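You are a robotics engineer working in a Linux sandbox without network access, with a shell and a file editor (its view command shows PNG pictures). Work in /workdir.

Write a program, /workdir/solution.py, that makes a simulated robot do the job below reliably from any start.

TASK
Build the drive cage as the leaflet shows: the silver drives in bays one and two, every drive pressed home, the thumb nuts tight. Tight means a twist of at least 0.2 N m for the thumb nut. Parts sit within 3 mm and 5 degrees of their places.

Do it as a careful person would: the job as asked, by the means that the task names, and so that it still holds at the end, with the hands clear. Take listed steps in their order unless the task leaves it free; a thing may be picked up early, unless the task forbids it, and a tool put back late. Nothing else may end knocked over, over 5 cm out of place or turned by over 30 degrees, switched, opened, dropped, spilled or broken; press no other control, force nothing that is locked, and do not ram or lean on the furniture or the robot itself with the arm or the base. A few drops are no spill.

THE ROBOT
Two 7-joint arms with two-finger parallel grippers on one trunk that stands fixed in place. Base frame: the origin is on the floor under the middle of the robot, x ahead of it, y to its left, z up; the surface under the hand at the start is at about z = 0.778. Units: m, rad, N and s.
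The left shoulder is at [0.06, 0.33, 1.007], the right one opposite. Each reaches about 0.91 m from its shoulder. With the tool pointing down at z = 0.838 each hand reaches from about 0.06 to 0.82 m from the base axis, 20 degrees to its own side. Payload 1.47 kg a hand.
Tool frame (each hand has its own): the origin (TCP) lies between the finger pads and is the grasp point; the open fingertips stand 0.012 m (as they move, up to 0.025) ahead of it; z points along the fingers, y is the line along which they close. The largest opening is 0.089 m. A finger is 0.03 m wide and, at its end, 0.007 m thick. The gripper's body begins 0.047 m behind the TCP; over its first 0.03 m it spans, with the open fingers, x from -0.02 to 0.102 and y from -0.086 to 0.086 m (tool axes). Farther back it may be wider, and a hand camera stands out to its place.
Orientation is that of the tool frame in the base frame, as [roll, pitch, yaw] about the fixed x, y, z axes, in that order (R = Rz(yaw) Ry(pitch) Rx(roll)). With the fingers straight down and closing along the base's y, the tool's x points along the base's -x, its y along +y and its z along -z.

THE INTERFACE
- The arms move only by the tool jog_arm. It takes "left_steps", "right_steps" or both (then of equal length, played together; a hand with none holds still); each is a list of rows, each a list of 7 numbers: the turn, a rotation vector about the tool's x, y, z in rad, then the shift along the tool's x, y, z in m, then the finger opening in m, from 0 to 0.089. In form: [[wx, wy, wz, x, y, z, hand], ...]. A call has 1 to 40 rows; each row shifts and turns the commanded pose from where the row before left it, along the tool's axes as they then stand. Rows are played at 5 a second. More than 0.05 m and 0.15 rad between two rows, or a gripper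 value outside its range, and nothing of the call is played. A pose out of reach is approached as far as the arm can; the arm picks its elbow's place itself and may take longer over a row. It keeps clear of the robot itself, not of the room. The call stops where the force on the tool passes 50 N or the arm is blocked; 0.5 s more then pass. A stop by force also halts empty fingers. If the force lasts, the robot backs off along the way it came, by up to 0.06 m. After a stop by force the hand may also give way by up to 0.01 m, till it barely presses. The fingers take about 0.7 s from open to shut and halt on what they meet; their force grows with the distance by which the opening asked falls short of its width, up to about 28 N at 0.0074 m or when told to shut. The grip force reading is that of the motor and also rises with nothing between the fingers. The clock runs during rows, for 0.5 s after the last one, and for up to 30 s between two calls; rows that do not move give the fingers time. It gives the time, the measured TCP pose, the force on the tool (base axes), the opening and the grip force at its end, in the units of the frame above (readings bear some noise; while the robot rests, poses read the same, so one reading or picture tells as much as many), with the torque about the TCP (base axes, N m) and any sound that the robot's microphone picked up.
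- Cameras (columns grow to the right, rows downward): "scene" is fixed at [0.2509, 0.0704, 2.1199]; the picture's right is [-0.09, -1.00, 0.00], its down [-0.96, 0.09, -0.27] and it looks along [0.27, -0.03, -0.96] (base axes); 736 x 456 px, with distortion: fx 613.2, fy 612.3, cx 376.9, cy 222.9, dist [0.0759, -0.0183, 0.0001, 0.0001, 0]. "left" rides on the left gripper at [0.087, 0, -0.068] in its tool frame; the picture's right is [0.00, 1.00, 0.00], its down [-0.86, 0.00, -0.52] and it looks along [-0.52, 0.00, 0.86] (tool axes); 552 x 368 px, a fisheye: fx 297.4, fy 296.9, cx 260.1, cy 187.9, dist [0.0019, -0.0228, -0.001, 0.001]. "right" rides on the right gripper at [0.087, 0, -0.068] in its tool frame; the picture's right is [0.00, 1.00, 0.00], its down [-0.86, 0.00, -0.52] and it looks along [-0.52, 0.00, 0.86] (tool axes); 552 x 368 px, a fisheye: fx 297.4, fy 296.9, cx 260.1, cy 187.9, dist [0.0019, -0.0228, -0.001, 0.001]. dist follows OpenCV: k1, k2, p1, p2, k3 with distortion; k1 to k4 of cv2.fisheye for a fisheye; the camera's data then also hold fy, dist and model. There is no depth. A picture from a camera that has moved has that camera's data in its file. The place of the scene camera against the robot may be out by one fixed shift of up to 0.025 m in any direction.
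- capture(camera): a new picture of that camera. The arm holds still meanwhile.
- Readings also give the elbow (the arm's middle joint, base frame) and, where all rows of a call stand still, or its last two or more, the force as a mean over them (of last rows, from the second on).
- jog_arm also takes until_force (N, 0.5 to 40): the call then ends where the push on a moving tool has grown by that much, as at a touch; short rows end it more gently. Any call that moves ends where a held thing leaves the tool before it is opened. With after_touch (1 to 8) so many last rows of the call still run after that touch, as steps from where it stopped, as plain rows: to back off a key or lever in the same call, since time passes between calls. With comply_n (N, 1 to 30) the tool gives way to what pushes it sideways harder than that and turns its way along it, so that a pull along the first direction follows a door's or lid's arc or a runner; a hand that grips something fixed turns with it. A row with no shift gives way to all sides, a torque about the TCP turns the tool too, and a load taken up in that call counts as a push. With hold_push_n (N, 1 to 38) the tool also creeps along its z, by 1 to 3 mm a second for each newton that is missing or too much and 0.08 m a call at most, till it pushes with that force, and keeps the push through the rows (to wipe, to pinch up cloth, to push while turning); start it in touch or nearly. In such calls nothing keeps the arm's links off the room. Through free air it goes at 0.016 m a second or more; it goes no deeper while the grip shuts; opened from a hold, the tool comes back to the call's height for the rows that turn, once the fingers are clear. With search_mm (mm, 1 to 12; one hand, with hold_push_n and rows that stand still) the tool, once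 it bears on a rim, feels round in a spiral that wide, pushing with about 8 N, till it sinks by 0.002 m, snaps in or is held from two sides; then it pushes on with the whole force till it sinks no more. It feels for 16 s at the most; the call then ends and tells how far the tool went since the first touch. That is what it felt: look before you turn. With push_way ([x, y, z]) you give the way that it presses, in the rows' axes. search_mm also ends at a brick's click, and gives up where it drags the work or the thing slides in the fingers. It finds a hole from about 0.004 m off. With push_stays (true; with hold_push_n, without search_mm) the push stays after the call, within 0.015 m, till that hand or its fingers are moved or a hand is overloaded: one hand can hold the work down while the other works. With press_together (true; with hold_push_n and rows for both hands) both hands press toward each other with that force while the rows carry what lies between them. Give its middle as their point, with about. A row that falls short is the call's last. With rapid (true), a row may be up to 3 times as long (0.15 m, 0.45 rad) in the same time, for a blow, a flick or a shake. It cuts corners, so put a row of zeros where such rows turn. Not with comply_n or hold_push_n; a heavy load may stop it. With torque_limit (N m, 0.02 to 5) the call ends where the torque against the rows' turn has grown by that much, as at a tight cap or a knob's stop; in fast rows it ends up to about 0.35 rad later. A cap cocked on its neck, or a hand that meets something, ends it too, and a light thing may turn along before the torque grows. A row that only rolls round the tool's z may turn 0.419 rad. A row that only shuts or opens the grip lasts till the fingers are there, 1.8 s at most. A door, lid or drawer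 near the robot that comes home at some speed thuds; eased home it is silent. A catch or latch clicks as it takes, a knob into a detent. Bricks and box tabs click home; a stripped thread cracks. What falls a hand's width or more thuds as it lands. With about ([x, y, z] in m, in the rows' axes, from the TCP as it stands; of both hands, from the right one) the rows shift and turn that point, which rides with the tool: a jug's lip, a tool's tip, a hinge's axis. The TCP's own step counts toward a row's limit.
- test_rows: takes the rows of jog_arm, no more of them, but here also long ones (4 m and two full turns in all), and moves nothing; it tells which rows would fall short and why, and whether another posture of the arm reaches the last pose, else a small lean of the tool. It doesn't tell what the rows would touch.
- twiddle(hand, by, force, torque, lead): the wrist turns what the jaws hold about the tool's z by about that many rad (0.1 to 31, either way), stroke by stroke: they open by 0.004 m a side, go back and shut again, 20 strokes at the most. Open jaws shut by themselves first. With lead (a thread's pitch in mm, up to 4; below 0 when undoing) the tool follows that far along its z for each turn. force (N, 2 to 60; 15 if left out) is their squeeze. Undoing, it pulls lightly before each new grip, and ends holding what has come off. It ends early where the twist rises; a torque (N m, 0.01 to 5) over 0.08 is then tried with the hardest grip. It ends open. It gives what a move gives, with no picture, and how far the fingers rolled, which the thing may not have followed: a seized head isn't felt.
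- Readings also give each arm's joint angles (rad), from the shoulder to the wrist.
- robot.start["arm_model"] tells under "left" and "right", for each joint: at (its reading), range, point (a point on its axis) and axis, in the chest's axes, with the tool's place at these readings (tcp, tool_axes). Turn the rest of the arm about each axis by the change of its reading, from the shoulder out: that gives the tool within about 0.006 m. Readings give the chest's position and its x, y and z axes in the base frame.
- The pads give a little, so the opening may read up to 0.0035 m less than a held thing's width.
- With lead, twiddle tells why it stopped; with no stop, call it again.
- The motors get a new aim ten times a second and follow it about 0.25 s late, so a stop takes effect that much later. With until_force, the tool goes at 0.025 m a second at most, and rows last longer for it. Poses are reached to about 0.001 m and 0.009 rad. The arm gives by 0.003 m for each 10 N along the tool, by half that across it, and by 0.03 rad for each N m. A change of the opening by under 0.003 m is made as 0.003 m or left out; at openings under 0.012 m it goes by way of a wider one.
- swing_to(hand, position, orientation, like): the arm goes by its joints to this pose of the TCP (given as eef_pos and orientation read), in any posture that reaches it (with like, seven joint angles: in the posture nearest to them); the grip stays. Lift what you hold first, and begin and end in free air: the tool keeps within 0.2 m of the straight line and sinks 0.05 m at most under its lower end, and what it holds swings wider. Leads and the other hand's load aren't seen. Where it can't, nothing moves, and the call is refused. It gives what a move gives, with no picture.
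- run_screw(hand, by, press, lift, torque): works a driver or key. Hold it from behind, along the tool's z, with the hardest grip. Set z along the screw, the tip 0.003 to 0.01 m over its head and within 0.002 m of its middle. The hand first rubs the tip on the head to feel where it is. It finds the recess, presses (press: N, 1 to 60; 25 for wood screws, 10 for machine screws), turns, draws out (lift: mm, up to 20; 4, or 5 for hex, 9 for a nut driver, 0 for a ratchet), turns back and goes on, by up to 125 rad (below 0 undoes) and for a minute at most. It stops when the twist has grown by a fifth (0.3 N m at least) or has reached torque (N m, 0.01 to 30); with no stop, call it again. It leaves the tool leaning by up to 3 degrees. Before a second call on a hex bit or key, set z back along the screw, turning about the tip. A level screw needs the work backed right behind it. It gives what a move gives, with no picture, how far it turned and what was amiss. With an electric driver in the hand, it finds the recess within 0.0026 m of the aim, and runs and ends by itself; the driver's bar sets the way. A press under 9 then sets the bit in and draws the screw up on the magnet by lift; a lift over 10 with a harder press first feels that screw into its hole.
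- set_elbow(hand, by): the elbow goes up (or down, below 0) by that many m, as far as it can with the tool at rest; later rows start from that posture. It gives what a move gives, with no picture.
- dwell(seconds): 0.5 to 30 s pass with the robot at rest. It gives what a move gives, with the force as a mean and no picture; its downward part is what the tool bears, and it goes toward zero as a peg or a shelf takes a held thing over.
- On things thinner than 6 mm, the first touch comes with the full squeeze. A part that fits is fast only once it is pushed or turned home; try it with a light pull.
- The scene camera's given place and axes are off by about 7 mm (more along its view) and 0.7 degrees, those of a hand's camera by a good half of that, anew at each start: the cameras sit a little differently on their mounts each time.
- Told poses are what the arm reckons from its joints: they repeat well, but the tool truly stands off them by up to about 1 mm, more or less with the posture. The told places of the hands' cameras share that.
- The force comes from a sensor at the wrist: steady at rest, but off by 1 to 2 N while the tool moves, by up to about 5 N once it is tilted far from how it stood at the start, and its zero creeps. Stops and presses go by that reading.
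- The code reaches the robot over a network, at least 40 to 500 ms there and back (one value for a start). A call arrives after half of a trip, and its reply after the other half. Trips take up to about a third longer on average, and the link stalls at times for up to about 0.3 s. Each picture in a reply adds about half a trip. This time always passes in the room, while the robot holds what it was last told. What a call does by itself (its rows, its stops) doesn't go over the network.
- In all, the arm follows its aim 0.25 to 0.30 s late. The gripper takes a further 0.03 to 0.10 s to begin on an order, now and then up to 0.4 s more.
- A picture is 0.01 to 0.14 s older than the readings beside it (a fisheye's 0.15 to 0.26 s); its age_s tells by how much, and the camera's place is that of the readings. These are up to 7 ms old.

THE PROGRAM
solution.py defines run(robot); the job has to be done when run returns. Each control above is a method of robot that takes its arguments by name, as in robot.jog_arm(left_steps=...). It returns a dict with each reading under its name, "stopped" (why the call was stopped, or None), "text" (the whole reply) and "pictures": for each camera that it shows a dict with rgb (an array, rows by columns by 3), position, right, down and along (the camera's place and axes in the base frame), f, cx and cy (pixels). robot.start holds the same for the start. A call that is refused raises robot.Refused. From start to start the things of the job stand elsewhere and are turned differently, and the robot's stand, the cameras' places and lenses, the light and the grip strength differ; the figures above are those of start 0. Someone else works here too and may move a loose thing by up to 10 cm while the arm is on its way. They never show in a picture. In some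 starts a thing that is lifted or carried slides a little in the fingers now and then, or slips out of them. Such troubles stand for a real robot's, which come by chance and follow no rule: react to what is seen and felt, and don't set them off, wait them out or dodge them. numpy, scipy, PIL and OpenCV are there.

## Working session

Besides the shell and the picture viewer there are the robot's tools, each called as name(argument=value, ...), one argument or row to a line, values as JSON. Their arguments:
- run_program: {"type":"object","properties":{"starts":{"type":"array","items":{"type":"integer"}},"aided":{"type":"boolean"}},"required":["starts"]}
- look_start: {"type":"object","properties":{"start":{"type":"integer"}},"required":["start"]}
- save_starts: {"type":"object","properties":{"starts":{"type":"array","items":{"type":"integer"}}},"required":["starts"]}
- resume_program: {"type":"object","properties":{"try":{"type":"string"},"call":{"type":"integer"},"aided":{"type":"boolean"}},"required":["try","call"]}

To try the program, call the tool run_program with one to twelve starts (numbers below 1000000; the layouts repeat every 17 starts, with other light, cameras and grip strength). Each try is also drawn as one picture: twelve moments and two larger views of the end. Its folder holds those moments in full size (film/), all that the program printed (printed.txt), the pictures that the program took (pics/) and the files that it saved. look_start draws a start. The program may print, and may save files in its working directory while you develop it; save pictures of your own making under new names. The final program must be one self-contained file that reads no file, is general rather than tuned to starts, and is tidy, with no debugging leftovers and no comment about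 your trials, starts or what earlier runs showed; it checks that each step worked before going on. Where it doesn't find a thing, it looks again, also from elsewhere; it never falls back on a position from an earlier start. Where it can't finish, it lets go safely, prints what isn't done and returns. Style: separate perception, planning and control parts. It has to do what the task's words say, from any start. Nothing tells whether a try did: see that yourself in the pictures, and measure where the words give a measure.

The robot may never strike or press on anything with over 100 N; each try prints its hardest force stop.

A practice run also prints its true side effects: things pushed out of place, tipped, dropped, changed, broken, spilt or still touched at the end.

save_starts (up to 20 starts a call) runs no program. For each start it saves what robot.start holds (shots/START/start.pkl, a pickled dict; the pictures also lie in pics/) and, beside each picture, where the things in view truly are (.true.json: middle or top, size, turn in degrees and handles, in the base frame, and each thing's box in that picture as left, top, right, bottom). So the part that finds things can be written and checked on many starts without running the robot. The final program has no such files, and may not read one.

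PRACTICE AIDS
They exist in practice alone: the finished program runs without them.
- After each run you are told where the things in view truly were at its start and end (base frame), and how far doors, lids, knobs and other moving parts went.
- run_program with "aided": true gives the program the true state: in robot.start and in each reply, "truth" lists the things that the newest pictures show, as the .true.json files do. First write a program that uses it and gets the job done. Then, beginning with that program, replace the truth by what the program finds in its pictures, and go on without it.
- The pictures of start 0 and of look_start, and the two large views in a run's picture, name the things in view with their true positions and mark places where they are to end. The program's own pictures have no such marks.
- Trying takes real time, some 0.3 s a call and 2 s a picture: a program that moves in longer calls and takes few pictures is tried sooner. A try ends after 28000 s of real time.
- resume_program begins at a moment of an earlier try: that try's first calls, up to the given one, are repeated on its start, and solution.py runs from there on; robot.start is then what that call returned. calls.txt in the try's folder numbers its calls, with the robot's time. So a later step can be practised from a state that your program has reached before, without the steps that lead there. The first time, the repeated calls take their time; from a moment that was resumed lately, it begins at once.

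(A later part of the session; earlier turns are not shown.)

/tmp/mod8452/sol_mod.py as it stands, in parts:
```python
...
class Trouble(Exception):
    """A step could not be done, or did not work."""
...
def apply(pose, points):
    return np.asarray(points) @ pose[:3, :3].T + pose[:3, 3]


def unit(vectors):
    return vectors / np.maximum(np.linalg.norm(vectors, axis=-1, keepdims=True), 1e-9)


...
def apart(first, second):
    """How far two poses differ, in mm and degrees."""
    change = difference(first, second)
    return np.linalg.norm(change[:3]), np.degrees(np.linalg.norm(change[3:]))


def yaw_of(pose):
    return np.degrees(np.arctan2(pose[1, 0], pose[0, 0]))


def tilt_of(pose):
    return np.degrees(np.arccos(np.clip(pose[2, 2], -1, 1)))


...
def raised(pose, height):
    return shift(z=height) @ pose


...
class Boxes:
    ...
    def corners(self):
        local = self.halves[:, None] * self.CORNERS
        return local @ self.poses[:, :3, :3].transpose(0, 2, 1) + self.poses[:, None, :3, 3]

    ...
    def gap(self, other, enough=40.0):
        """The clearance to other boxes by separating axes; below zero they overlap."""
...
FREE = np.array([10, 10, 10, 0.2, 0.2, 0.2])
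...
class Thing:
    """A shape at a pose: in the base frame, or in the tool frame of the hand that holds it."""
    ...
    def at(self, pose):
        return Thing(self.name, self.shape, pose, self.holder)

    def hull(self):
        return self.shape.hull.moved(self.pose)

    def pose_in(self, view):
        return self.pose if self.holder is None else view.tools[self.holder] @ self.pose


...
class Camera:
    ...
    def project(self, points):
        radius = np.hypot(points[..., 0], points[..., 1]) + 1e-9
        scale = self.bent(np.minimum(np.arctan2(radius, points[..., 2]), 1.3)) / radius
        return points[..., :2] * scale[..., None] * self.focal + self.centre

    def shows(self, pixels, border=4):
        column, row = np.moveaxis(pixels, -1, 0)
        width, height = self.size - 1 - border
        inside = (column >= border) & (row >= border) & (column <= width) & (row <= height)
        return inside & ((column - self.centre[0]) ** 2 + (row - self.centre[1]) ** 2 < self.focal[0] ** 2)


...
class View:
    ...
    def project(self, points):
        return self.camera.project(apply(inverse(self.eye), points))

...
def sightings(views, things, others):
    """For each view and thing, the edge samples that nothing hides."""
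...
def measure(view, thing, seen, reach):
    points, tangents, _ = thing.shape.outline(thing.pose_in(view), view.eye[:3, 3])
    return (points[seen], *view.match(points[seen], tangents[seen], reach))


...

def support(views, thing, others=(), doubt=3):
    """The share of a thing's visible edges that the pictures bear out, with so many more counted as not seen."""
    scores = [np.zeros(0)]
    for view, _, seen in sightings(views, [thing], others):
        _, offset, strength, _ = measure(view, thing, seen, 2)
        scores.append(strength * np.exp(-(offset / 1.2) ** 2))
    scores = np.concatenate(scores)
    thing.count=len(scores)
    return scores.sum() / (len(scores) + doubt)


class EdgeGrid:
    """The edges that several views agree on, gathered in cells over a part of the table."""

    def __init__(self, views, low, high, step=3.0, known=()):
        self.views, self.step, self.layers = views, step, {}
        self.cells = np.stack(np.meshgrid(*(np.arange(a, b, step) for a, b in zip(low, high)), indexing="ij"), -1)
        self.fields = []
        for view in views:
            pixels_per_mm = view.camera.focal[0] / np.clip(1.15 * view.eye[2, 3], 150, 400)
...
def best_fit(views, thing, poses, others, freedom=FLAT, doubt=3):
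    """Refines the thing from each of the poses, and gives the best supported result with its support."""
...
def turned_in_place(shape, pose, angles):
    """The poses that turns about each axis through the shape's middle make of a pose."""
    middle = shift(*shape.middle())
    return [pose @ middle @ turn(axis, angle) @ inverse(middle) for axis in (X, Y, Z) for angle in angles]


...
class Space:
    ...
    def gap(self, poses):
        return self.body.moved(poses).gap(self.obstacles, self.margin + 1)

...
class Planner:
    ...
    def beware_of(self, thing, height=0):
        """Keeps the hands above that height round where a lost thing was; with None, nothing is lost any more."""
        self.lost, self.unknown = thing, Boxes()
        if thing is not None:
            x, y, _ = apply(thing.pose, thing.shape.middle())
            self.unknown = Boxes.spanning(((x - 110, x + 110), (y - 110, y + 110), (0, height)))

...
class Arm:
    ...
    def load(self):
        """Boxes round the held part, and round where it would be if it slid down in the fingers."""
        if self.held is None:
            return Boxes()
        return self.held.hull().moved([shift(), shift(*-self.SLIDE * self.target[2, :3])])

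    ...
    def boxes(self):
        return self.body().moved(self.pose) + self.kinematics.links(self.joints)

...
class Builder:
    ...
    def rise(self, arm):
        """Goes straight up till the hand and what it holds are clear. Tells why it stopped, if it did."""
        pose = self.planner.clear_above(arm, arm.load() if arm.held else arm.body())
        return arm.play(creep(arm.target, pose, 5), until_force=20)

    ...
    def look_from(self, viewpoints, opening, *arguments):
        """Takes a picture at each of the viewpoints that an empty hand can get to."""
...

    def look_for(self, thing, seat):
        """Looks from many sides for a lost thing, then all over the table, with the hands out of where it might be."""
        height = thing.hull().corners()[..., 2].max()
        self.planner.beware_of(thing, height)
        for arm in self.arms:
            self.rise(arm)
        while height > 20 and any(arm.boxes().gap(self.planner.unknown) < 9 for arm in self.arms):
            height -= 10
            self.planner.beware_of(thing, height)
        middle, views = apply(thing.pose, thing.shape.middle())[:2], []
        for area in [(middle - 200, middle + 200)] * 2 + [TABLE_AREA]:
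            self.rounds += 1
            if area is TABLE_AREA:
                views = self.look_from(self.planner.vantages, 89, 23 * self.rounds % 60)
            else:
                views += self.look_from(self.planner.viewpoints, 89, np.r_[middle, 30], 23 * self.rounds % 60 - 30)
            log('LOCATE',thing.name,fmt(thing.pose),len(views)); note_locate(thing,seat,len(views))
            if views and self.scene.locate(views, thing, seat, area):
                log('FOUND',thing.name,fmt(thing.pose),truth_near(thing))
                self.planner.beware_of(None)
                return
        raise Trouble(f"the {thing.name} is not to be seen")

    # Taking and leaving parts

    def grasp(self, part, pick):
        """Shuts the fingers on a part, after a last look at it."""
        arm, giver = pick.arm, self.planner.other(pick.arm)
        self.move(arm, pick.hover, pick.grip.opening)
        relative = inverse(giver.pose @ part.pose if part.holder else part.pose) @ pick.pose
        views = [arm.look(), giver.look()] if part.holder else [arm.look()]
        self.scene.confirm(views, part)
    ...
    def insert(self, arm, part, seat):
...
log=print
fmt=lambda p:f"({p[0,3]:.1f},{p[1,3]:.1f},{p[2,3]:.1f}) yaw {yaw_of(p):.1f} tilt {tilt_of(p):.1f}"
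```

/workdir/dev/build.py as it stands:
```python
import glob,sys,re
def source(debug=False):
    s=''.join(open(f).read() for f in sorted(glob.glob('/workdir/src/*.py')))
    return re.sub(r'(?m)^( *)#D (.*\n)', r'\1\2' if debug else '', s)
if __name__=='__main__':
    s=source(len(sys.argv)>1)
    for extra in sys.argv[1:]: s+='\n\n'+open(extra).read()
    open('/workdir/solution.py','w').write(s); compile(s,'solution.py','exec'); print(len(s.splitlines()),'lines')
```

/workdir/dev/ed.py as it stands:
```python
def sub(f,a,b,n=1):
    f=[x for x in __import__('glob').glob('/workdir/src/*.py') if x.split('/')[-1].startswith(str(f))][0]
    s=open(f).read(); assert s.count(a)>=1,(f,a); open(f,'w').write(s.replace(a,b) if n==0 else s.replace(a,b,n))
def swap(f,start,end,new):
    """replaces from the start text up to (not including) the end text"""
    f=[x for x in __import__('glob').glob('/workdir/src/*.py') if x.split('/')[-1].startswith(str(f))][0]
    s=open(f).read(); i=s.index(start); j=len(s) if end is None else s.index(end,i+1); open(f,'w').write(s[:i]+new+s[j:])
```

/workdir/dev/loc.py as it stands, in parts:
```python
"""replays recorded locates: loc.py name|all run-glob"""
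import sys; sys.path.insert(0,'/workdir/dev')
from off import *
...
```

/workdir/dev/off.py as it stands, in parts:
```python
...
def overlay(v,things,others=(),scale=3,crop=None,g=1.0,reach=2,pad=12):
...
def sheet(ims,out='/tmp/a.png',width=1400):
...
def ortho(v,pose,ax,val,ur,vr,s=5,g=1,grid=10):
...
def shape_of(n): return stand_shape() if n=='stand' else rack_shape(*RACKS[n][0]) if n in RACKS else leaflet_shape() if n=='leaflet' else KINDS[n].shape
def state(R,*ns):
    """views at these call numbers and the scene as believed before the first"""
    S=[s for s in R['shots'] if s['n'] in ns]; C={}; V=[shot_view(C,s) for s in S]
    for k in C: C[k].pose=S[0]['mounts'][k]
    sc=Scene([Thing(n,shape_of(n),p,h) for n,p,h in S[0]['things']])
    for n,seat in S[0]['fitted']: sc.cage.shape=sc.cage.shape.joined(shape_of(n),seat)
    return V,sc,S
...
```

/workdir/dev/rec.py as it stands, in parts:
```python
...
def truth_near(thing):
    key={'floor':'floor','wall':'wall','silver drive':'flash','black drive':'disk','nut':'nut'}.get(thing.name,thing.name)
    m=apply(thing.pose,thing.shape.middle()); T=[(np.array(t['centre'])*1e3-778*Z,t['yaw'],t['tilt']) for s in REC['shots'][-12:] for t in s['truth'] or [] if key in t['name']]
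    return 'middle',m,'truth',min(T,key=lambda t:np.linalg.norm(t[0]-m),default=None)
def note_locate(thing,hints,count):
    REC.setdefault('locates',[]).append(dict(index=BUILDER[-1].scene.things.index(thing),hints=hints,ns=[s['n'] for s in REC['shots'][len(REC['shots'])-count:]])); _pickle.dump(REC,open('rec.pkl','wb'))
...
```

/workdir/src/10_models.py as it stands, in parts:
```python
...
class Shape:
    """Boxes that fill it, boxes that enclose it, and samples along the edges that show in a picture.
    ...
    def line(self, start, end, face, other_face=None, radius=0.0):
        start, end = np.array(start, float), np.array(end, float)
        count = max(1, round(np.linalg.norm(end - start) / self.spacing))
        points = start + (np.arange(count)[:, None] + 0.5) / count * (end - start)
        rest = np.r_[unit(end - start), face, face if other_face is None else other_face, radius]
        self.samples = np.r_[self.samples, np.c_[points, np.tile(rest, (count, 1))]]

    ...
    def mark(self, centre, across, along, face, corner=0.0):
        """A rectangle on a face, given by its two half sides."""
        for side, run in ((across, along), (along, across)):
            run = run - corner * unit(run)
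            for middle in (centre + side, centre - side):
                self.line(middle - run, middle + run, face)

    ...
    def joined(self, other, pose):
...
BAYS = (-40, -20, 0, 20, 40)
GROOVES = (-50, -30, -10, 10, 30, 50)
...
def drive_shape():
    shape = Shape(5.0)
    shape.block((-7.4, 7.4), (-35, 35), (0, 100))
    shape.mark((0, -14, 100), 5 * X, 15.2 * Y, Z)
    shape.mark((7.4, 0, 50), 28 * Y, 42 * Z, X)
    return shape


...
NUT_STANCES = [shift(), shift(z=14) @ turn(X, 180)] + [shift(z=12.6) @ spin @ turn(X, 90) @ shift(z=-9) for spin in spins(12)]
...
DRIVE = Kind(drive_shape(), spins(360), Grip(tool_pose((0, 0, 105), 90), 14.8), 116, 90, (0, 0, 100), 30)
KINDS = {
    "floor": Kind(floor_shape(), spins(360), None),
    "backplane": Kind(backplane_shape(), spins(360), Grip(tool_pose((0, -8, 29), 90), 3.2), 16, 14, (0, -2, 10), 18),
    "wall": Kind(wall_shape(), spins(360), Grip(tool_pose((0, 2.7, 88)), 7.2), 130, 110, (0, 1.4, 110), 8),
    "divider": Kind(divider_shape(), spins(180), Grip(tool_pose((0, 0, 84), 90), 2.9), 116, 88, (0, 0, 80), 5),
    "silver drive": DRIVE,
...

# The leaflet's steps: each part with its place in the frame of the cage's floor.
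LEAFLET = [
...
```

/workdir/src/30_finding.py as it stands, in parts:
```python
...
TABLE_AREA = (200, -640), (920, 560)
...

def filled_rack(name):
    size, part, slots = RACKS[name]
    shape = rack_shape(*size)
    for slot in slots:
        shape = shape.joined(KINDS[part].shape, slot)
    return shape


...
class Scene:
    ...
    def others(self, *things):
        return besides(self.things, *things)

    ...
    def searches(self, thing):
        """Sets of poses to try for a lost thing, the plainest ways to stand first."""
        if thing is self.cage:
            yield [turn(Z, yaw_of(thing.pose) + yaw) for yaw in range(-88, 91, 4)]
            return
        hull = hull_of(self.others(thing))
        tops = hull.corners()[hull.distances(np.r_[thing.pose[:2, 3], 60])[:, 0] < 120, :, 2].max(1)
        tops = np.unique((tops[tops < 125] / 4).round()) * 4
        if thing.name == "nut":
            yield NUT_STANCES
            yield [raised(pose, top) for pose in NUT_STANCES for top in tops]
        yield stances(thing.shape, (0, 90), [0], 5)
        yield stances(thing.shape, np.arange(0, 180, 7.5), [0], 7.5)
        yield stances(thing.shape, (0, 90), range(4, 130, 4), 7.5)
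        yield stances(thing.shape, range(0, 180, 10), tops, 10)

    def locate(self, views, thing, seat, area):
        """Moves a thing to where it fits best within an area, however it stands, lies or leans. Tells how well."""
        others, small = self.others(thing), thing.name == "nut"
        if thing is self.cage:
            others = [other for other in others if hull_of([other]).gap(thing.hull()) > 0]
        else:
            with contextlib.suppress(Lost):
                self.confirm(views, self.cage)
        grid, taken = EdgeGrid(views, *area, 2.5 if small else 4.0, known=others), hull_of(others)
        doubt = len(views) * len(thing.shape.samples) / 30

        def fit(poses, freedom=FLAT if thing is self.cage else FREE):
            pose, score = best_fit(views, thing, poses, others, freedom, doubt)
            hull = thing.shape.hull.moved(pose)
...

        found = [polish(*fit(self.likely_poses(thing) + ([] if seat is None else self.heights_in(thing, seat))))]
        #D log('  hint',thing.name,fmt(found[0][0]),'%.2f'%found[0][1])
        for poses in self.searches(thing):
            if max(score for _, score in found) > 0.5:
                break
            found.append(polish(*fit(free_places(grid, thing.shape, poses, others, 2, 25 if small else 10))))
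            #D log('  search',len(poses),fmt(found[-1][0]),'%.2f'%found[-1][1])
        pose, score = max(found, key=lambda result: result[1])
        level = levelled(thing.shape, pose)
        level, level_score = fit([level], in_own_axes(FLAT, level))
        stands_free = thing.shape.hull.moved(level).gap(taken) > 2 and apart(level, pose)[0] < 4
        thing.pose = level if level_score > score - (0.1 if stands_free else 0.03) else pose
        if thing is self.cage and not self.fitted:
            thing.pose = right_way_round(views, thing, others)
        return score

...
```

```bash
cd /workdir && cat > /tmp/e3.py <<'EOF'
import sys; sys.path.insert(0,'/workdir/dev')
from ed import *
sub(30,'''            yield [raised(pose, top) for pose in NUT_STANCES for top in tops]
''','''            yield [raised(pose, top) for pose in NUT_STANCES for top in tops]
            return
''')
swap(80,"    def look_for(self, thing, seat):","    # Taking and leaving parts",'''    def look_round(self, thing, seat):
        """Looks at where a thing is thought to be, from many sides, and again at any doubtful find."""
        views = []
        for needed in (0.4, 0.3):
            self.rounds += 1
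            middle = apply(thing.pose, thing.shape.middle())[:2]
            views += self.look_from(self.planner.viewpoints, 89, np.r_[middle, 30], 23 * self.rounds % 60 - 30)
            #D log('LOCATE',thing.name,fmt(thing.pose),len(views)); note_locate(thing,seat,len(views))
            if self.scene.locate(views, thing, seat, (middle - 200, middle + 200)) > needed:
                #D log('FOUND',thing.name,fmt(thing.pose),truth_near(thing))
                return True
        return False

    def look_for(self, thing, seat):
        """Seeks a lost thing where it was and then all over the table, with the hands out of where it might be."""
        last, height = thing.pose, thing.hull().corners()[..., 2].max()
        self.planner.beware_of(thing, height)
        for arm in self.arms:
            self.rise(arm)
        while height > 20 and any(arm.boxes().gap(self.planner.unknown) < 9 for arm in self.arms):
            height -= 10
            self.planner.beware_of(thing, height)
        if not self.look_round(thing, seat):
            views = self.look_from(self.planner.vantages, 89, 23 * self.rounds % 60)
            #D log('WHOLE TABLE',thing.name,len(views))
            if self.scene.locate(views, thing, seat, TABLE_AREA) < 0.2 or not self.look_round(thing, seat):
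                thing.pose = last
                raise Trouble(f"the {thing.name} is not to be seen")
        self.planner.beware_of(None)

''')
sub(30,'''        pose, score = max(found, key=lambda result: result[1])
        level = ''','''        pose, score = max(found, key=lambda result: result[1])
        if score < 0.2:
            return score
        level = ''')
sub(30,'''        others, small = self.others(thing), thing.name == "nut"
''','''        others, small = self.others(thing), thing.name == "nut"
        if not views:
            return 0.0
''')
EOF
python3 /tmp/e3.py && (timeout 3000 python3 dev/loc.py other '02[6-9]*' '03*' > /tmp/loc_other.txt 2>&1 &) ; sleep 560; cut -c1-160 /tmp/loc_other.txt | sed -E 's/array//; s/ +/ /g'
```

```text
028_0 186 wall 14 0.40 | 0.04 0.15 0.40 0.00 0.00 [232. -62.] [379. 91. 60.] t0 (([-1., 0., 1.]), 0) 30s
028_0 279 divider 10 0.65 | 0.19 0.65 [585. 127.] [593. 78. 2.] t90 (([-0., -1., -1.]), 90) 5s
028_0 389 divider 11 0.56 | 0.15 0.56 [543. 131.] [526. 140. 18.] t90 (([-1., -1., 0.]), 90) 7s
028_1 85 backplane 14 0.63 | 0.10 0.63 [552. -0.] [553. -1. 5.] t0 (([0., 1., 0.]), 0) 4s
028_3 183 divider 14 0.73 | 0.13 0.73 [527. 57.] [550. 30. 1.] t90 (([-0., 0., -0.]), 90) 4s
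028_3 227 divider 14 0.71 | 0.07 0.71 [551. 30.] [568. -39. 1.] t90 (([-0., 1., -0.]), 90) 4s
028_3 475 black drive 7 0.46 | 0.00 0.24 0.24 0.46 0.46 [651. 118.] [703. 135. 37.] t91 (([-0., 1., 0.]), 90) 26s
028_4 85 floor 13 0.47 | 0.00 0.47 [400. 38.] [412. 54. 65.] t0 (([-1., -0., -0.]), 0) 2s
028_4 166 wall 6 0.46 | 0.00 0.46 0.46 0.46 0.46 [434. 11.] [569. 18. 6.] t90 (([-0., -0., -0.]), 90) 29s
028_5 177 divider 10 0.76 | 0.09 0.76 [462. 186.] [463. 144. 2.] t90 (([-0., 0., -1.]), 90) 3s
028_7 79 floor 12 0.66 | 0.11 0.66 [421. 82.] [453. 65. 65.] t0 (([ 0., 1., -0.]), 0) 2s
028_7 131 backplane 10 0.59 | 0.59 [651. 22.] [652. 22. 15.] t0 (([ 0., 1., -0.]), 0) 1s
028_8 182 divider 12 0.79 | 0.16 0.79 [371. 82.] [490. 41. 2.] t90 (([ 1., 0., -1.]), 90) 5s
028_9 136 wall 9 0.28 | 0.14 0.10 0.28 0.25 0.16 [504. 28.] [505. 39. 61.] t1 (([ -0., -10., -0.]), 0) 44s
028_9 169 wall 5 0.44 | 0.44 0.12 0.20 0.41 0.41 [ 595. -144.] [ 647. -144. 79.] t1 (([-2., 0., -0.]), 0) 33s
028_9 238 divider 12 0.70 | 0.14 0.70 [565. 81.] [563. 59. 2.] t90 (([-1., -0., -1.]), 90) 7s
032_0 92 backplane 10 0.52 | 0.52 [755. 10.] [755. 10. 15.] t1 (([-0., -0., -0.]), 0) 2s
032_10 454 cover 11 0.77 | 0.03 0.77 [ 530. -243.] [ 571. -306. 14.] t0 (([ 1., -1., 0.]), 0) 5s
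032_2 480 cover 12 0.70 | 0.70 [331. 135.] [331. 135. 131.] t1 (([-0., 0., 1.]), 1) 3s
032_2 522 cover 14 0.68 | 0.68 [331. 135.] [331. 135. 131.] t1 (([-0., -0., 1.]), 1) 4s
032_6 175 wall 14 0.35 | 0.35 0.15 0.33 0.00 0.00 [364. 40.] [364. 39. 65.] t179 (([ 0., -0., -4.]), 0) 106s
032_6 214 floor 14 0.41 | 0.15 0.41 [418. 44.] [406. 43. 65.] t0 (([ 0., -1., -0.]), 0) 6s
035_57 191 wall 14 0.43 | 0.43 0.15 0.22 0.15 0.24 [458. 44.] [458. 45. 66.] t1 (([1., 0., 0.]), 1) 81s
035_57 468 divider 14 0.64 | 0.20 0.64 [325. 194.] [347. 199. 1.] t90 (([-0., 1., -0.]), 90) 12s
035_57 640 silver drive 8 0.62 | 0.62 [616. 387.] [618. 387. 56.] t176 (([-0., -0., 1.]), 5) 3s
037_67 249 divider 10 0.71 | 0.14 0.71 [633. 9.] [638. 52. 2.] t90 (([-0., 0., -1.]), 90) 8s
037_67 389 divider 11 0.58 | 0.58 [590. 335.] [591. 334. 44.] t0 (([0., 1., 0.]), 0) 4s
037_67 450 divider 14 0.73 | 0.14 0.73 [348. 71.] [348. 113. 1.] t90 (([-0., 0., -0.]), 90) 12s
037_73 246 divider 11 0.49 | 0.49 0.07 0.09 0.23 0.23 [540. 327.] [540. 327. 44.] t0 (([0., 0., 0.]), 0) 57s
038_3 85 floor 11 0.61 | 0.05 0.61 [389. 2.] [525. 9. 65.] t0 (([ 0., 1., -0.]), 0) 5s
039_3 475 floor 7 0.67 | 0.06 0.67 [423. 0.] [399. 11. 65.] t0 (([-1., 1., -0.]), 0) 2s
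```

```bash
cd /workdir && tail -n +32 /tmp/loc_other.txt | cut -c1-160; cat > /tmp/t.py <<'EOF'
import sys; sys.path.insert(0,'/workdir/dev')
from off import *
import sol_mod as M
cases=[('035_57',640),('032_6',175),('035_57',191),('028_3',475),('028_4',166),('028_0',186),('028_9',169),('028_0',279),('028_0',389),('037_73',246),('037_67',389),('028_1',85),('032_0',92),('028_8',182),('032_10',454)]
def one(case):
    r,n=case; run='runs/'+r.replace('_','_start'); R=load(run); c=[c for c in R['locates'] if c['ns'][-1]==n][0]
    V,sc,S=state(R,*c['ns']); th=sc.things[c['index']]; first=[s for s in R['shots'] if s['things']][0]['things']; sc.fitted=S[0]['fitted']
    sc.origins={(th if n==th.name and apart(p,th.pose)[0]<1e-9 else Thing(n,shape_of(n),p)):p for n,p,_ in first}
    m0=apply(th.pose,th.shape.middle()); last=th.pose; M.log=lambda *a:0
    sc.locate(V,th,c['hints'] if not isinstance(c['hints'],list) else None,(m0[:2]-200,m0[:2]+200))
    key={'silver drive':'flash','black drive':'disk'}.get(th.name,th.name); m=apply(th.pose,th.shape.middle())
    T=min([t for s in S for t in s['truth'] or [] if key in t['name']],key=lambda t:np.linalg.norm(np.array(t['centre'])*1e3-778*Z-m))
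    return case,V,sc,th,last,T
import multiprocessing
with multiprocessing.Pool(2) as P: out=P.map(one,cases,1)
pickle.dump([(c,th.pose,last,T,sc.cage.pose) for c,V,sc,th,last,T in out],open('/tmp/flips.pkl','wb'))
print(out[0][-1])
for case,V,sc,th,last,T in out:
    o=sc.others(th); print(case,th.name,'truth yaw',T['yaw'],'tilt',T['tilt'])
    for p in [th.pose]+turned_in_place(th.shape,th.pose,(180,)):
        p,s=best_fit(V,th,[p],o,FREE,0); t=th.at(p); support(V,t,o,0); print('    yaw %4.0f tilt %3.0f  from last %3.0f  mean %.3f n %d  ev.25 %.0f ev.35 %.0f'%(yaw_of(p),tilt_of(p),apart(p,last)[1],s,t.count,(s-0.25)*t.count,(s-0.35)*t.count))
EOF
timeout 570 python3 /tmp/t.py
```

```text
{'name': 'flash drive', 'centre': [0.618, 0.387, 0.835], 'size': [0.015, 0.07, 0.1], 'yaw': -90.0, 'tilt': 5, 'foot_top_z': [0.782, 0.888]}
('035_57', 640) silver drive truth yaw -90.0 tilt 5
    yaw  -90 tilt 175  from last 176  mean 0.675 n 676  ev.25 287 ev.35 220
    yaw  -90 tilt   5  from last   5  mean 0.613 n 804  ev.25 292 ev.35 212
    yaw   90 tilt   5  from last 180  mean 0.533 n 733  ev.25 208 ev.35 134
    yaw   90 tilt 175  from last 179  mean 0.622 n 604  ev.25 225 ev.35 164
('032_6', 175) wall truth yaw -86.0 tilt 0
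    yaw   94 tilt 179  from last 178  mean 0.376 n 3225  ev.25 407 ev.35 85
    yaw   93 tilt   0  from last 180  mean 0.361 n 3199  ev.25 354 ev.35 34
    yaw  -86 tilt   1  from last   2  mean 0.375 n 3231  ev.25 405 ev.35 82
    yaw  -86 tilt 180  from last 180  mean 0.365 n 3196  ev.25 368 ev.35 48
('035_57', 191) wall truth yaw 97.0 tilt 1
    yaw   97 tilt   1  from last   2  mean 0.472 n 3142  ev.25 698 ev.35 384
    yaw   97 tilt 180  from last 179  mean 0.305 n 3198  ev.25 176 ev.35 -144
    yaw  -83 tilt 179  from last 178  mean 0.431 n 3147  ev.25 569 ev.35 255
    yaw  -83 tilt   1  from last 180  mean 0.308 n 3200  ev.25 185 ev.35 -135
('028_3', 475) black drive truth yaw 38.0 tilt 90
    yaw -140 tilt  91  from last 180  mean 0.489 n 911  ev.25 218 ev.35 127
    yaw -137 tilt  89  from last  89  mean 0.491 n 885  ev.25 214 ev.35 125
    yaw   44 tilt  89  from last 178  mean 0.488 n 508  ev.25 121 ev.35 70
    yaw   38 tilt  91  from last  91  mean 0.479 n 543  ev.25 125 ev.35 70
('028_4', 166) wall truth yaw 99.0 tilt 90
    yaw   99 tilt  90  from last  90  mean 0.496 n 1551  ev.25 381 ev.35 226
    yaw   99 tilt  90  from last  91  mean 0.412 n 1546  ev.25 251 ev.35 97
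    yaw  -81 tilt  90  from last 174  mean 0.473 n 1551  ev.25 346 ev.35 191
    yaw  -81 tilt  90  from last 174  mean 0.469 n 1546  ev.25 339 ev.35 184
('028_0', 186) wall truth yaw -90.0 tilt 0
    yaw   90 tilt   0  from last  95  mean 0.452 n 1836  ev.25 372 ev.35 188
    yaw   90 tilt 180  from last 152  mean 0.393 n 1835  ev.25 262 ev.35 78
    yaw  -90 tilt 180  from last  95  mean 0.391 n 1841  ev.25 260 ev.35 76
    yaw  -90 tilt   0  from last 158  mean 0.440 n 1828  ev.25 348 ev.35 165
('028_9', 169) wall truth yaw 90.0 tilt 0
    yaw   90 tilt   1  from last   1  mean 0.473 n 1274  ev.25 285 ev.35 157
    yaw   90 tilt 178  from last 178  mean 0.338 n 1365  ev.25 120 ev.35 -16
    yaw  -90 tilt 180  from last 180  mean 0.412 n 1247  ev.25 202 ev.35 77
    yaw  -90 tilt   1  from last 180  mean 0.399 n 1236  ev.25 184 ev.35 60
('028_0', 279) divider truth yaw -82.0 tilt 90
    yaw   87 tilt  90  from last  89  mean 0.683 n 1595  ev.25 691 ev.35 532
    yaw   71 tilt  90  from last 179  mean 0.543 n 1595  ev.25 468 ev.35 308
    yaw -109 tilt  90  from last  90  mean 0.543 n 1595  ev.25 468 ev.35 308
    yaw  -93 tilt  90  from last 179  mean 0.683 n 1595  ev.25 691 ev.35 532
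('028_0', 389) divider truth yaw 16.0 tilt 90
    yaw   16 tilt  90  from last 151  mean 0.595 n 1534  ev.25 528 ev.35 375
    yaw   16 tilt  90  from last  91  mean 0.470 n 1555  ev.25 342 ev.35 186
    yaw -164 tilt  90  from last 174  mean 0.470 n 1555  ev.25 342 ev.35 186
    yaw -164 tilt  90  from last  97  mean 0.595 n 1534  ev.25 528 ev.35 375
('037_73', 246) divider truth yaw -90.0 tilt 0
    yaw   90 tilt   0  from last 180  mean 0.546 n 889  ev.25 263 ev.35 174
    yaw   90 tilt 180  from last 180  mean 0.415 n 1109  ev.25 183 ev.35 72
    yaw  -90 tilt 180  from last 180  mean 0.415 n 1109  ev.25 183 ev.35 72
    yaw  -90 tilt   0  from last   0  mean 0.546 n 889  ev.25 263 ev.35 174
('037_67', 389) divider truth yaw -90.0 tilt 0
    yaw   90 tilt   0  from last 180  mean 0.632 n 1121  ev.25 429 ev.35 317
    yaw   90 tilt 180  from last 180  mean 0.466 n 1393  ev.25 301 ev.35 162
    yaw  -90 tilt 180  from last 180  mean 0.466 n 1393  ev.25 301 ev.35 162
    yaw  -90 tilt   0  from last   1  mean 0.632 n 1121  ev.25 429 ev.35 317
('028_1', 85) backplane truth yaw -98.0 tilt 0
    yaw  -98 tilt   0  from last   1  mean 0.660 n 2222  ev.25 910 ev.35 688
    yaw  -97 tilt   0  from last   0  mean 0.000 n 2221  ev.25 -555 ev.35 -777
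    yaw  -97 tilt   0  from last   0  mean 0.000 n 2221  ev.25 -555 ev.35 -777
    yaw   82 tilt   0  from last 180  mean 0.517 n 2221  ev.25 592 ev.35 370
('032_0', 92) backplane truth yaw -90.0 tilt 0
    yaw  -90 tilt   1  from last   1  mean 0.550 n 1584  ev.25 475 ev.35 316
    yaw  -90 tilt 177  from last 177  mean 0.414 n 740  ev.25 121 ev.35 47
    yaw   90 tilt 178  from last 180  mean 0.421 n 740  ev.25 127 ev.35 53
    yaw   90 tilt   0  from last 180  mean 0.431 n 1588  ev.25 287 ev.35 129
('028_8', 182) divider truth yaw 86.0 tilt 90
    yaw -143 tilt  90  from last 120  mean 0.845 n 1599  ev.25 952 ev.35 792
    yaw -136 tilt  90  from last 120  mean 0.647 n 1697  ev.25 674 ev.35 504
    yaw   44 tilt  90  from last 120  mean 0.647 n 1697  ev.25 674 ev.35 504
    yaw   36 tilt  90  from last 120  mean 0.846 n 1599  ev.25 953 ev.35 793
('032_10', 454) cover truth yaw -81.0 tilt 0
    yaw   99 tilt   0  from last   4  mean 0.819 n 2326  ev.25 1325 ev.35 1092
    yaw   99 tilt 179  from last 180  mean 0.105 n 1830  ev.25 -265 ev.35 -448
    yaw  -81 tilt 179  from last 179  mean 0.105 n 1830  ev.25 -266 ev.35 -449
    yaw  -81 tilt   0  from last 176  mean 0.819 n 2326  ev.25 1325 ev.35 1092
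```

```bash
cd /workdir && cat > /tmp/t.py <<'EOF'
import sys; sys.path.insert(0,'/workdir/dev')
from off import *
def best_views(run,name,ax,val,normal,centre,k=2,maxn=10000):
    R=load(run); out=[]
    for s in R['shots']:
        if not s['things']: continue
        for i,(n,p,h) in enumerate(s['things']):
            if n!=name: continue
            P=p if h is None else s['tools'][h]@p
            eye=(s['tools'][s['side']]@s['mounts'][s['side']]); c=apply(P,centre); d=eye[:3,3]-c
            cos=unit(d)@P[:3,:3]@normal; ahead=-unit(d)@eye[:3,2]
            if cos>0.3 and ahead>0.8 and h: out.append((cos/np.linalg.norm(d),s['n'],i))
    res=[]
    for _,n,i in sorted(out,reverse=True)[:1]:
        V,sc,S=state(R,n); t=sc.things[i]; res.append((V[0],t.pose_in(V[0])))
    return res
ims=[]
for run in ('runs/037_start72','runs/037_start58','runs/037_start63'):
    for nm,ax,val,nrm,c,ur,vr in [('wall','y',6.4,Y,(0,6,55),(-78,78),(-5,115)),('wall','y',-1,-Y,(0,0,55),(-78,78),(-5,115))]:
        for v,P in best_views(run,nm,ax,val,nrm,c): ims.append(ortho(v,P,ax,val,ur,vr,s=2.9,grid=20,g=0.7))
    for nm in ('silver drive','black drive'):
      for ax,val,nrm,c,ur,vr in [('x',7.4,X,(7,0,50),(-40,40),(-5,105)),('x',-7.4,-X,(-7,0,50),(-40,40),(-5,105))]:
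        for v,P in best_views(run,nm,ax,val,nrm,c): ims.append(ortho(v,P,ax,val,ur,vr,s=2.5,grid=20))
sheet(ims)
EOF
timeout 570 python3 /tmp/t.py
```

```text
(no output)
```

View /tmp/a.png

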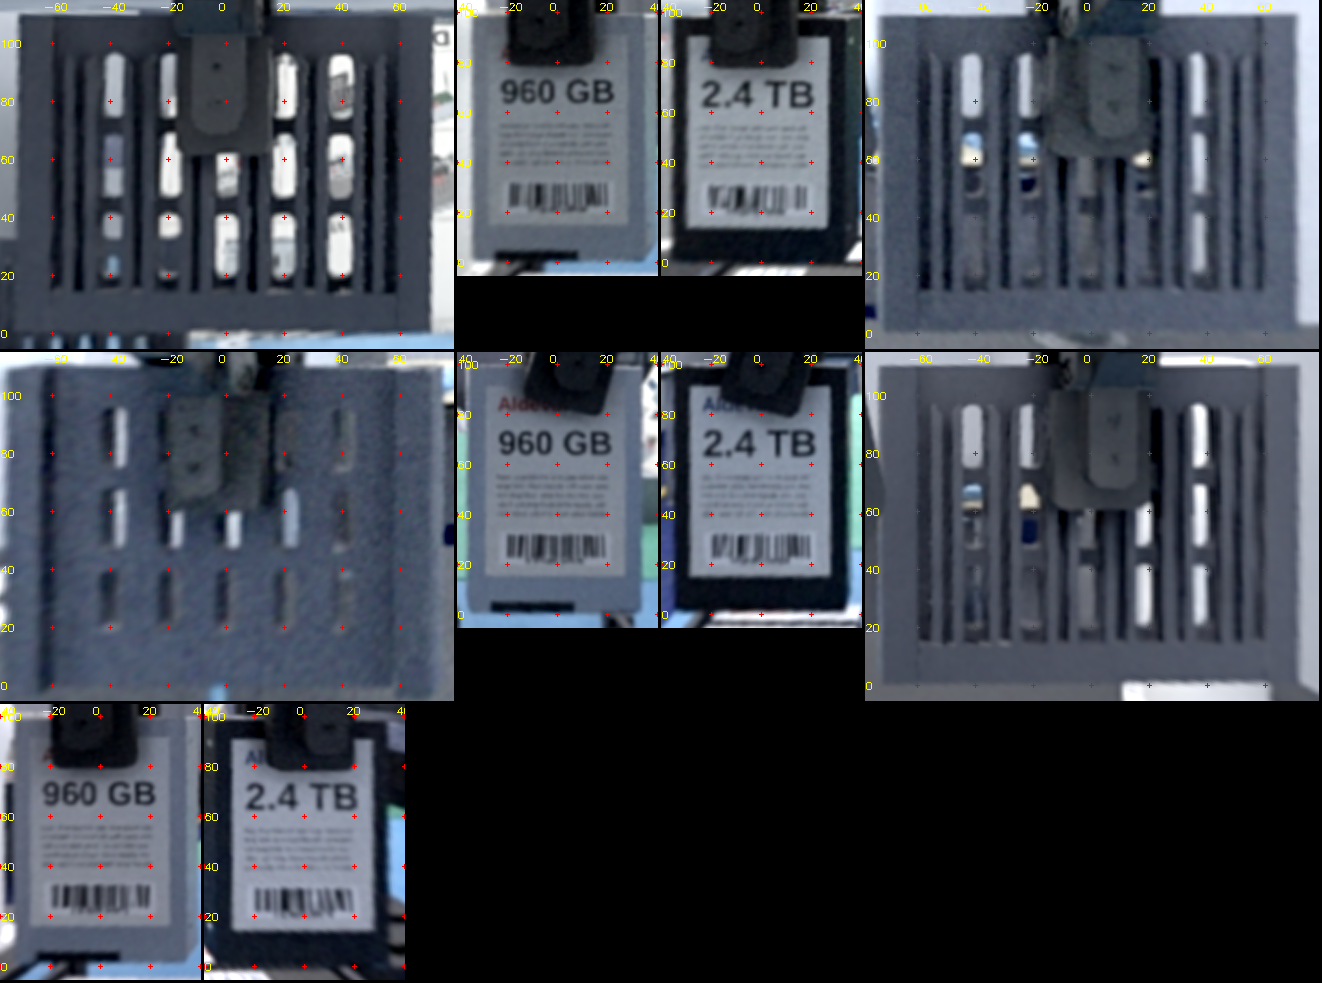

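```bash
cd /workdir && cat > /tmp/t.py <<'EOF'
import sys; sys.path.insert(0,'/workdir/dev')
from off import *
def best_views(run,name,normal,centre,held=False):
    R=load(run); out=[]
    for s in R['shots']:
        if not s['things']: continue
        for i,(n,p,h) in enumerate(s['things']):
            if n!=name or bool(h)!=held: continue
            P=p if h is None else s['tools'][h]@p
            eye=(s['tools'][s['side']]@s['mounts'][s['side']]); c=apply(P,centre); d=eye[:3,3]-c
            cos=unit(d)@P[:3,:3]@normal; ahead=-unit(d)@eye[:3,2]
            if cos>0.3 and ahead>0.85: out.append((cos/np.linalg.norm(d),s['n'],i))
    res=[]
    for _,n,i in sorted(out,reverse=True)[:1]:
        V,sc,S=state(R,n); t=sc.things[i]; res.append((V[0],t.pose_in(V[0])))
    return res
ims=[]
for run in ('runs/037_start72','runs/037_start58'):
    for nm in ('silver drive','black drive'):
      for ax,val,nrm,c,ur,vr,s in [('z',100,Z,(0,0,100),(-14,14),(-40,40),4),('x',-7.4,-X,(-7,0,70),(-40,40),(-5,105),2.9)]:
        for v,P in best_views(run,nm,nrm,c): ims.append(ortho(v,P,ax,val,ur,vr,s=s,grid=10 if s>3 else 20))
F=pickle.load(open('/tmp/flips.pkl','rb')); case,p,last,T,_=[f for f in F if f[0]==('028_3',475)][0]
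R=load('runs/028_start3'); c=[c for c in R['locates'] if c['ns'][-1]==475][0]; V,sc,S=state(R,*c['ns'])
for v in V:
    u=v.project(apply(p,[[0,0,50]]))[0]
    if v.camera.shows(u[None],20)[0]: ims.append(overlay(v,[Thing('d',shape_of('black drive'),p)],scale=2,pad=8))
sheet(ims)
EOF
timeout 570 python3 /tmp/t.py
```

```text
(no output)
```

View /tmp/a.png

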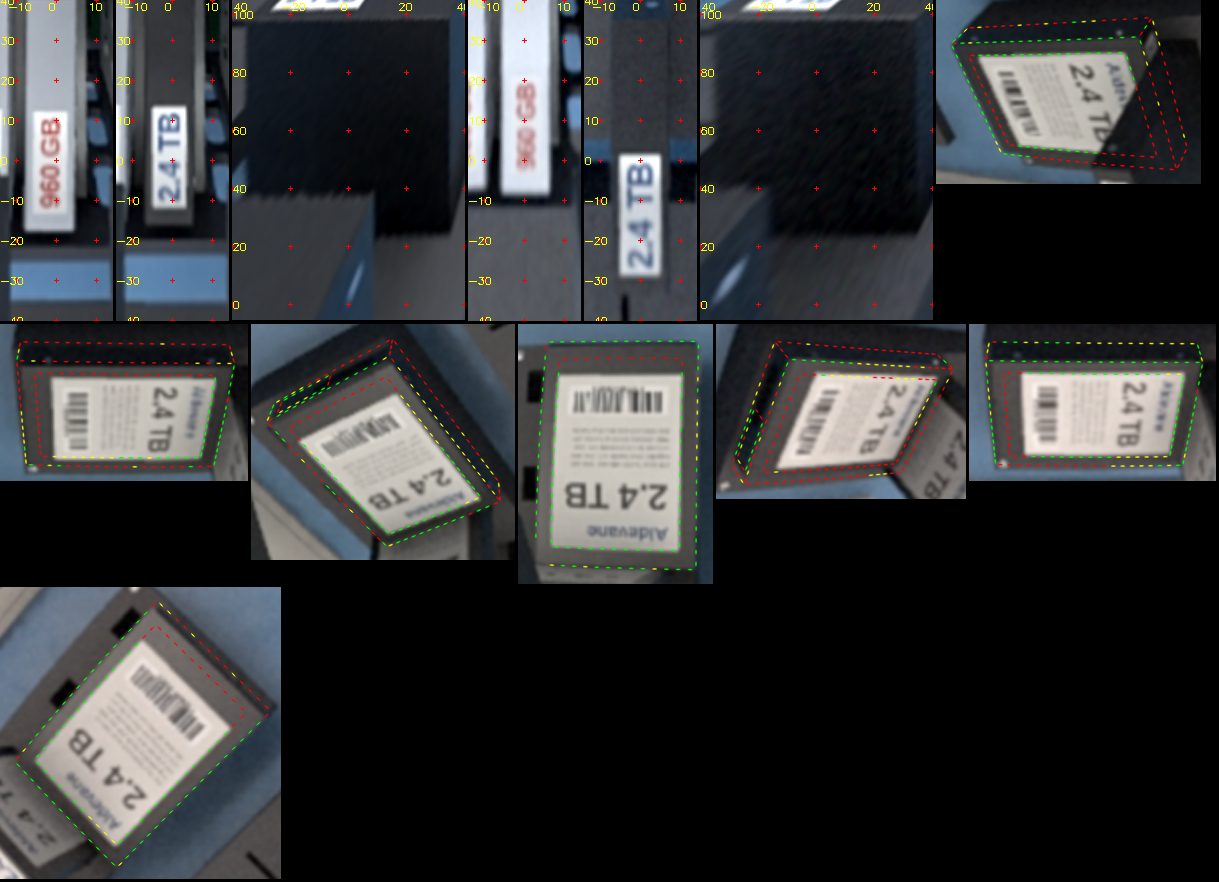

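```bash
cd /workdir && cat > /tmp/e4.py <<'EOF'
import sys; sys.path.insert(0,'/workdir/dev')
from ed import *
sub(10,"    shape.mark((7.4, 0, 50), 28 * Y, 42 * Z, X)\n    return shape\n",'''    shape.mark((7.4, 0, 53), 28 * Y, 38 * Z, X)
    return shape


def wall_markings():
    """Finer lines that tell which way round a wall is: its ribs, and the ends of its slots."""
    shape = Shape()
    for x, side in itertools.product(GROOVES, (-2, 2)):
        shape.line((x + side, 6.4, 18), (x + side, 6.4, 90), Y)
    shape.spacing = 1.5
    for x, z, (y, face) in itertools.product(BAYS, (20, 40, 48, 68, 76, 96), ((-1, -Y), (3.8, Y))):
        shape.line((x - 1.5, y, z), (x + 1.5, y, z), face)
    return shape


def drive_markings():
    """The same for a drive: its bar code, and the print on its top."""
    shape = Shape(2.0)
    for y in range(-18, 19, 4):
        shape.line((7.4, y, 23), (7.4, y, 31), X)
    for x in (-2.8, 2.8):
        shape.line((x, -26, 100), (x, -2, 100), Z)
    return shape
''')
sub(10,"# The leaflet's steps","""MARKINGS = {KINDS["wall"].shape: wall_markings(), DRIVE.shape: drive_markings()}

# The leaflet's steps""")
swap(20,"def support(views","class EdgeGrid",'''def edge_scores(views, thing, others):
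    """How well the pictures bear out each of a thing's visible edge samples, from 0 to 1."""
    scores = [np.zeros(0)]
    for view, _, seen in sightings(views, [thing], others):
        _, offset, strength, _ = measure(view, thing, seen, 2)
        scores.append(strength * np.exp(-(offset / 1.2) ** 2))
    return np.concatenate(scores)


def support(views, thing, others=(), doubt=3):
    """The share of a thing's visible edges that the pictures bear out, with so many more counted as not seen."""
    scores = edge_scores(views, thing, others)
    #D thing.count=len(scores)
    return scores.sum() / (len(scores) + doubt)


''')
sub(30,"def filled_rack(name):",'''def evidence(views, part, others):
    """How much speaks for a part lying this way round: edges and markings that show count for it, others against."""
    marked = part.shape.joined(MARKINGS.get(part.shape, Shape()), np.eye(4))
    return (edge_scores(views, Thing(part.name, marked, part.pose, part.holder), others) - 0.22).sum()


def filled_rack(name):''')
EOF
python3 /tmp/e4.py && cat > /tmp/t.py <<'EOF'
import sys; sys.path.insert(0,'/workdir/dev')
from off import *
F=pickle.load(open('/tmp/flips.pkl','rb'))
for (r,n),p0,last,T,cage in F:
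    run='runs/'+r.replace('_','_start'); R=load(run); c=[c for c in R['locates'] if c['ns'][-1]==n][0]
    V,sc,S=state(R,*c['ns']); th=sc.things[c['index']]; sc.cage.pose=cage; o=sc.others(th)
    if th.name not in('wall','silver drive','black drive'): continue
    print(r,n,th.name,len(V),'truth yaw',T['yaw'],'tilt',T['tilt'])
    for p in [p0]+turned_in_place(th.shape,p0,(180,)):
        p,s=best_fit(V,th,[p],o,FREE,0); t=th.at(p); m=Shape().joined(MARKINGS[th.shape],np.eye(4)); m.boxes=th.shape.boxes; e=edge_scores(V,Thing('m',m,p),o)
        print('    yaw %4.0f tilt %3.0f  from last %3.0f  mean %.3f  ev %.0f marks %.2f n %d'%(yaw_of(p),tilt_of(p),apart(p,last)[1],s,evidence(V,t,o),e.mean() if len(e) else 0,len(e)))
EOF
timeout 570 python3 /tmp/t.py
```

```text
035_57 640 silver drive 8 truth yaw -90.0 tilt 5
    yaw  -90 tilt 175  from last 176  mean 0.649  ev 294 marks 0.28 n 170
    yaw  -90 tilt   5  from last   5  mean 0.599  ev 389 marks 0.50 n 309
    yaw   90 tilt   5  from last 180  mean 0.533  ev 178 marks 0.03 n 268
    yaw   90 tilt 175  from last 179  mean 0.626  ev 228 marks 0.02 n 80
032_6 175 wall 14 truth yaw -86.0 tilt 0
    yaw   94 tilt 179  from last 178  mean 0.376  ev 962 marks 0.51 n 1584
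    yaw   93 tilt   0  from last 180  mean 0.361  ev 366 marks 0.17 n 1584
    yaw  -86 tilt   1  from last   2  mean 0.375  ev 866 marks 0.45 n 1584
    yaw  -86 tilt 180  from last 180  mean 0.365  ev 384 marks 0.17 n 1584
035_57 191 wall 14 truth yaw 97.0 tilt 1
    yaw   97 tilt   1  from last   2  mean 0.472  ev 1117 marks 0.42 n 1584
    yaw   97 tilt 180  from last 179  mean 0.305  ev 226 marks 0.19 n 1574
    yaw  -83 tilt 179  from last 178  mean 0.431  ev 857 marks 0.34 n 1584
    yaw  -83 tilt   1  from last 180  mean 0.308  ev 184 marks 0.16 n 1572
028_3 475 black drive 7 truth yaw 38.0 tilt 90
    yaw -144 tilt  91  from last 180  mean 0.445  ev 208 marks 0.26 n 319
    yaw -157 tilt  89  from last  89  mean 0.533  ev 327 marks 0.42 n 282
    yaw   44 tilt  89  from last 178  mean 0.488  ev 136 marks 0.00 n 0
    yaw   38 tilt  91  from last  91  mean 0.479  ev 147 marks 0.34 n 48
028_4 166 wall 6 truth yaw 99.0 tilt 90
    yaw   99 tilt  90  from last  90  mean 0.496  ev 652 marks 0.40 n 1224
    yaw   99 tilt  90  from last  91  mean 0.412  ev 277 marks 0.16 n 360
    yaw  -81 tilt  90  from last 174  mean 0.473  ev 544 marks 0.34 n 1224
    yaw  -81 tilt  90  from last 174  mean 0.469  ev 452 marks 0.41 n 360
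028_0 186 wall 14 truth yaw -90.0 tilt 0
    yaw   90 tilt   0  from last  95  mean 0.452  ev 420 marks 0.22 n 1392
    yaw   90 tilt 180  from last 152  mean 0.393  ev 282 marks 0.13 n 409
    yaw  -90 tilt 180  from last  95  mean 0.391  ev 230 marks 0.16 n 1388
    yaw  -90 tilt   0  from last 158  mean 0.440  ev 428 marks 0.28 n 400
028_9 169 wall 5 truth yaw 90.0 tilt 0
    yaw   90 tilt   1  from last   1  mean 0.473  ev 450 marks 0.36 n 876
    yaw   90 tilt 178  from last 178  mean 0.338  ev 122 marks 0.13 n 444
    yaw  -90 tilt 180  from last 180  mean 0.412  ev 304 marks 0.29 n 876
    yaw  -90 tilt   1  from last 180  mean 0.399  ev 246 marks 0.28 n 444
```

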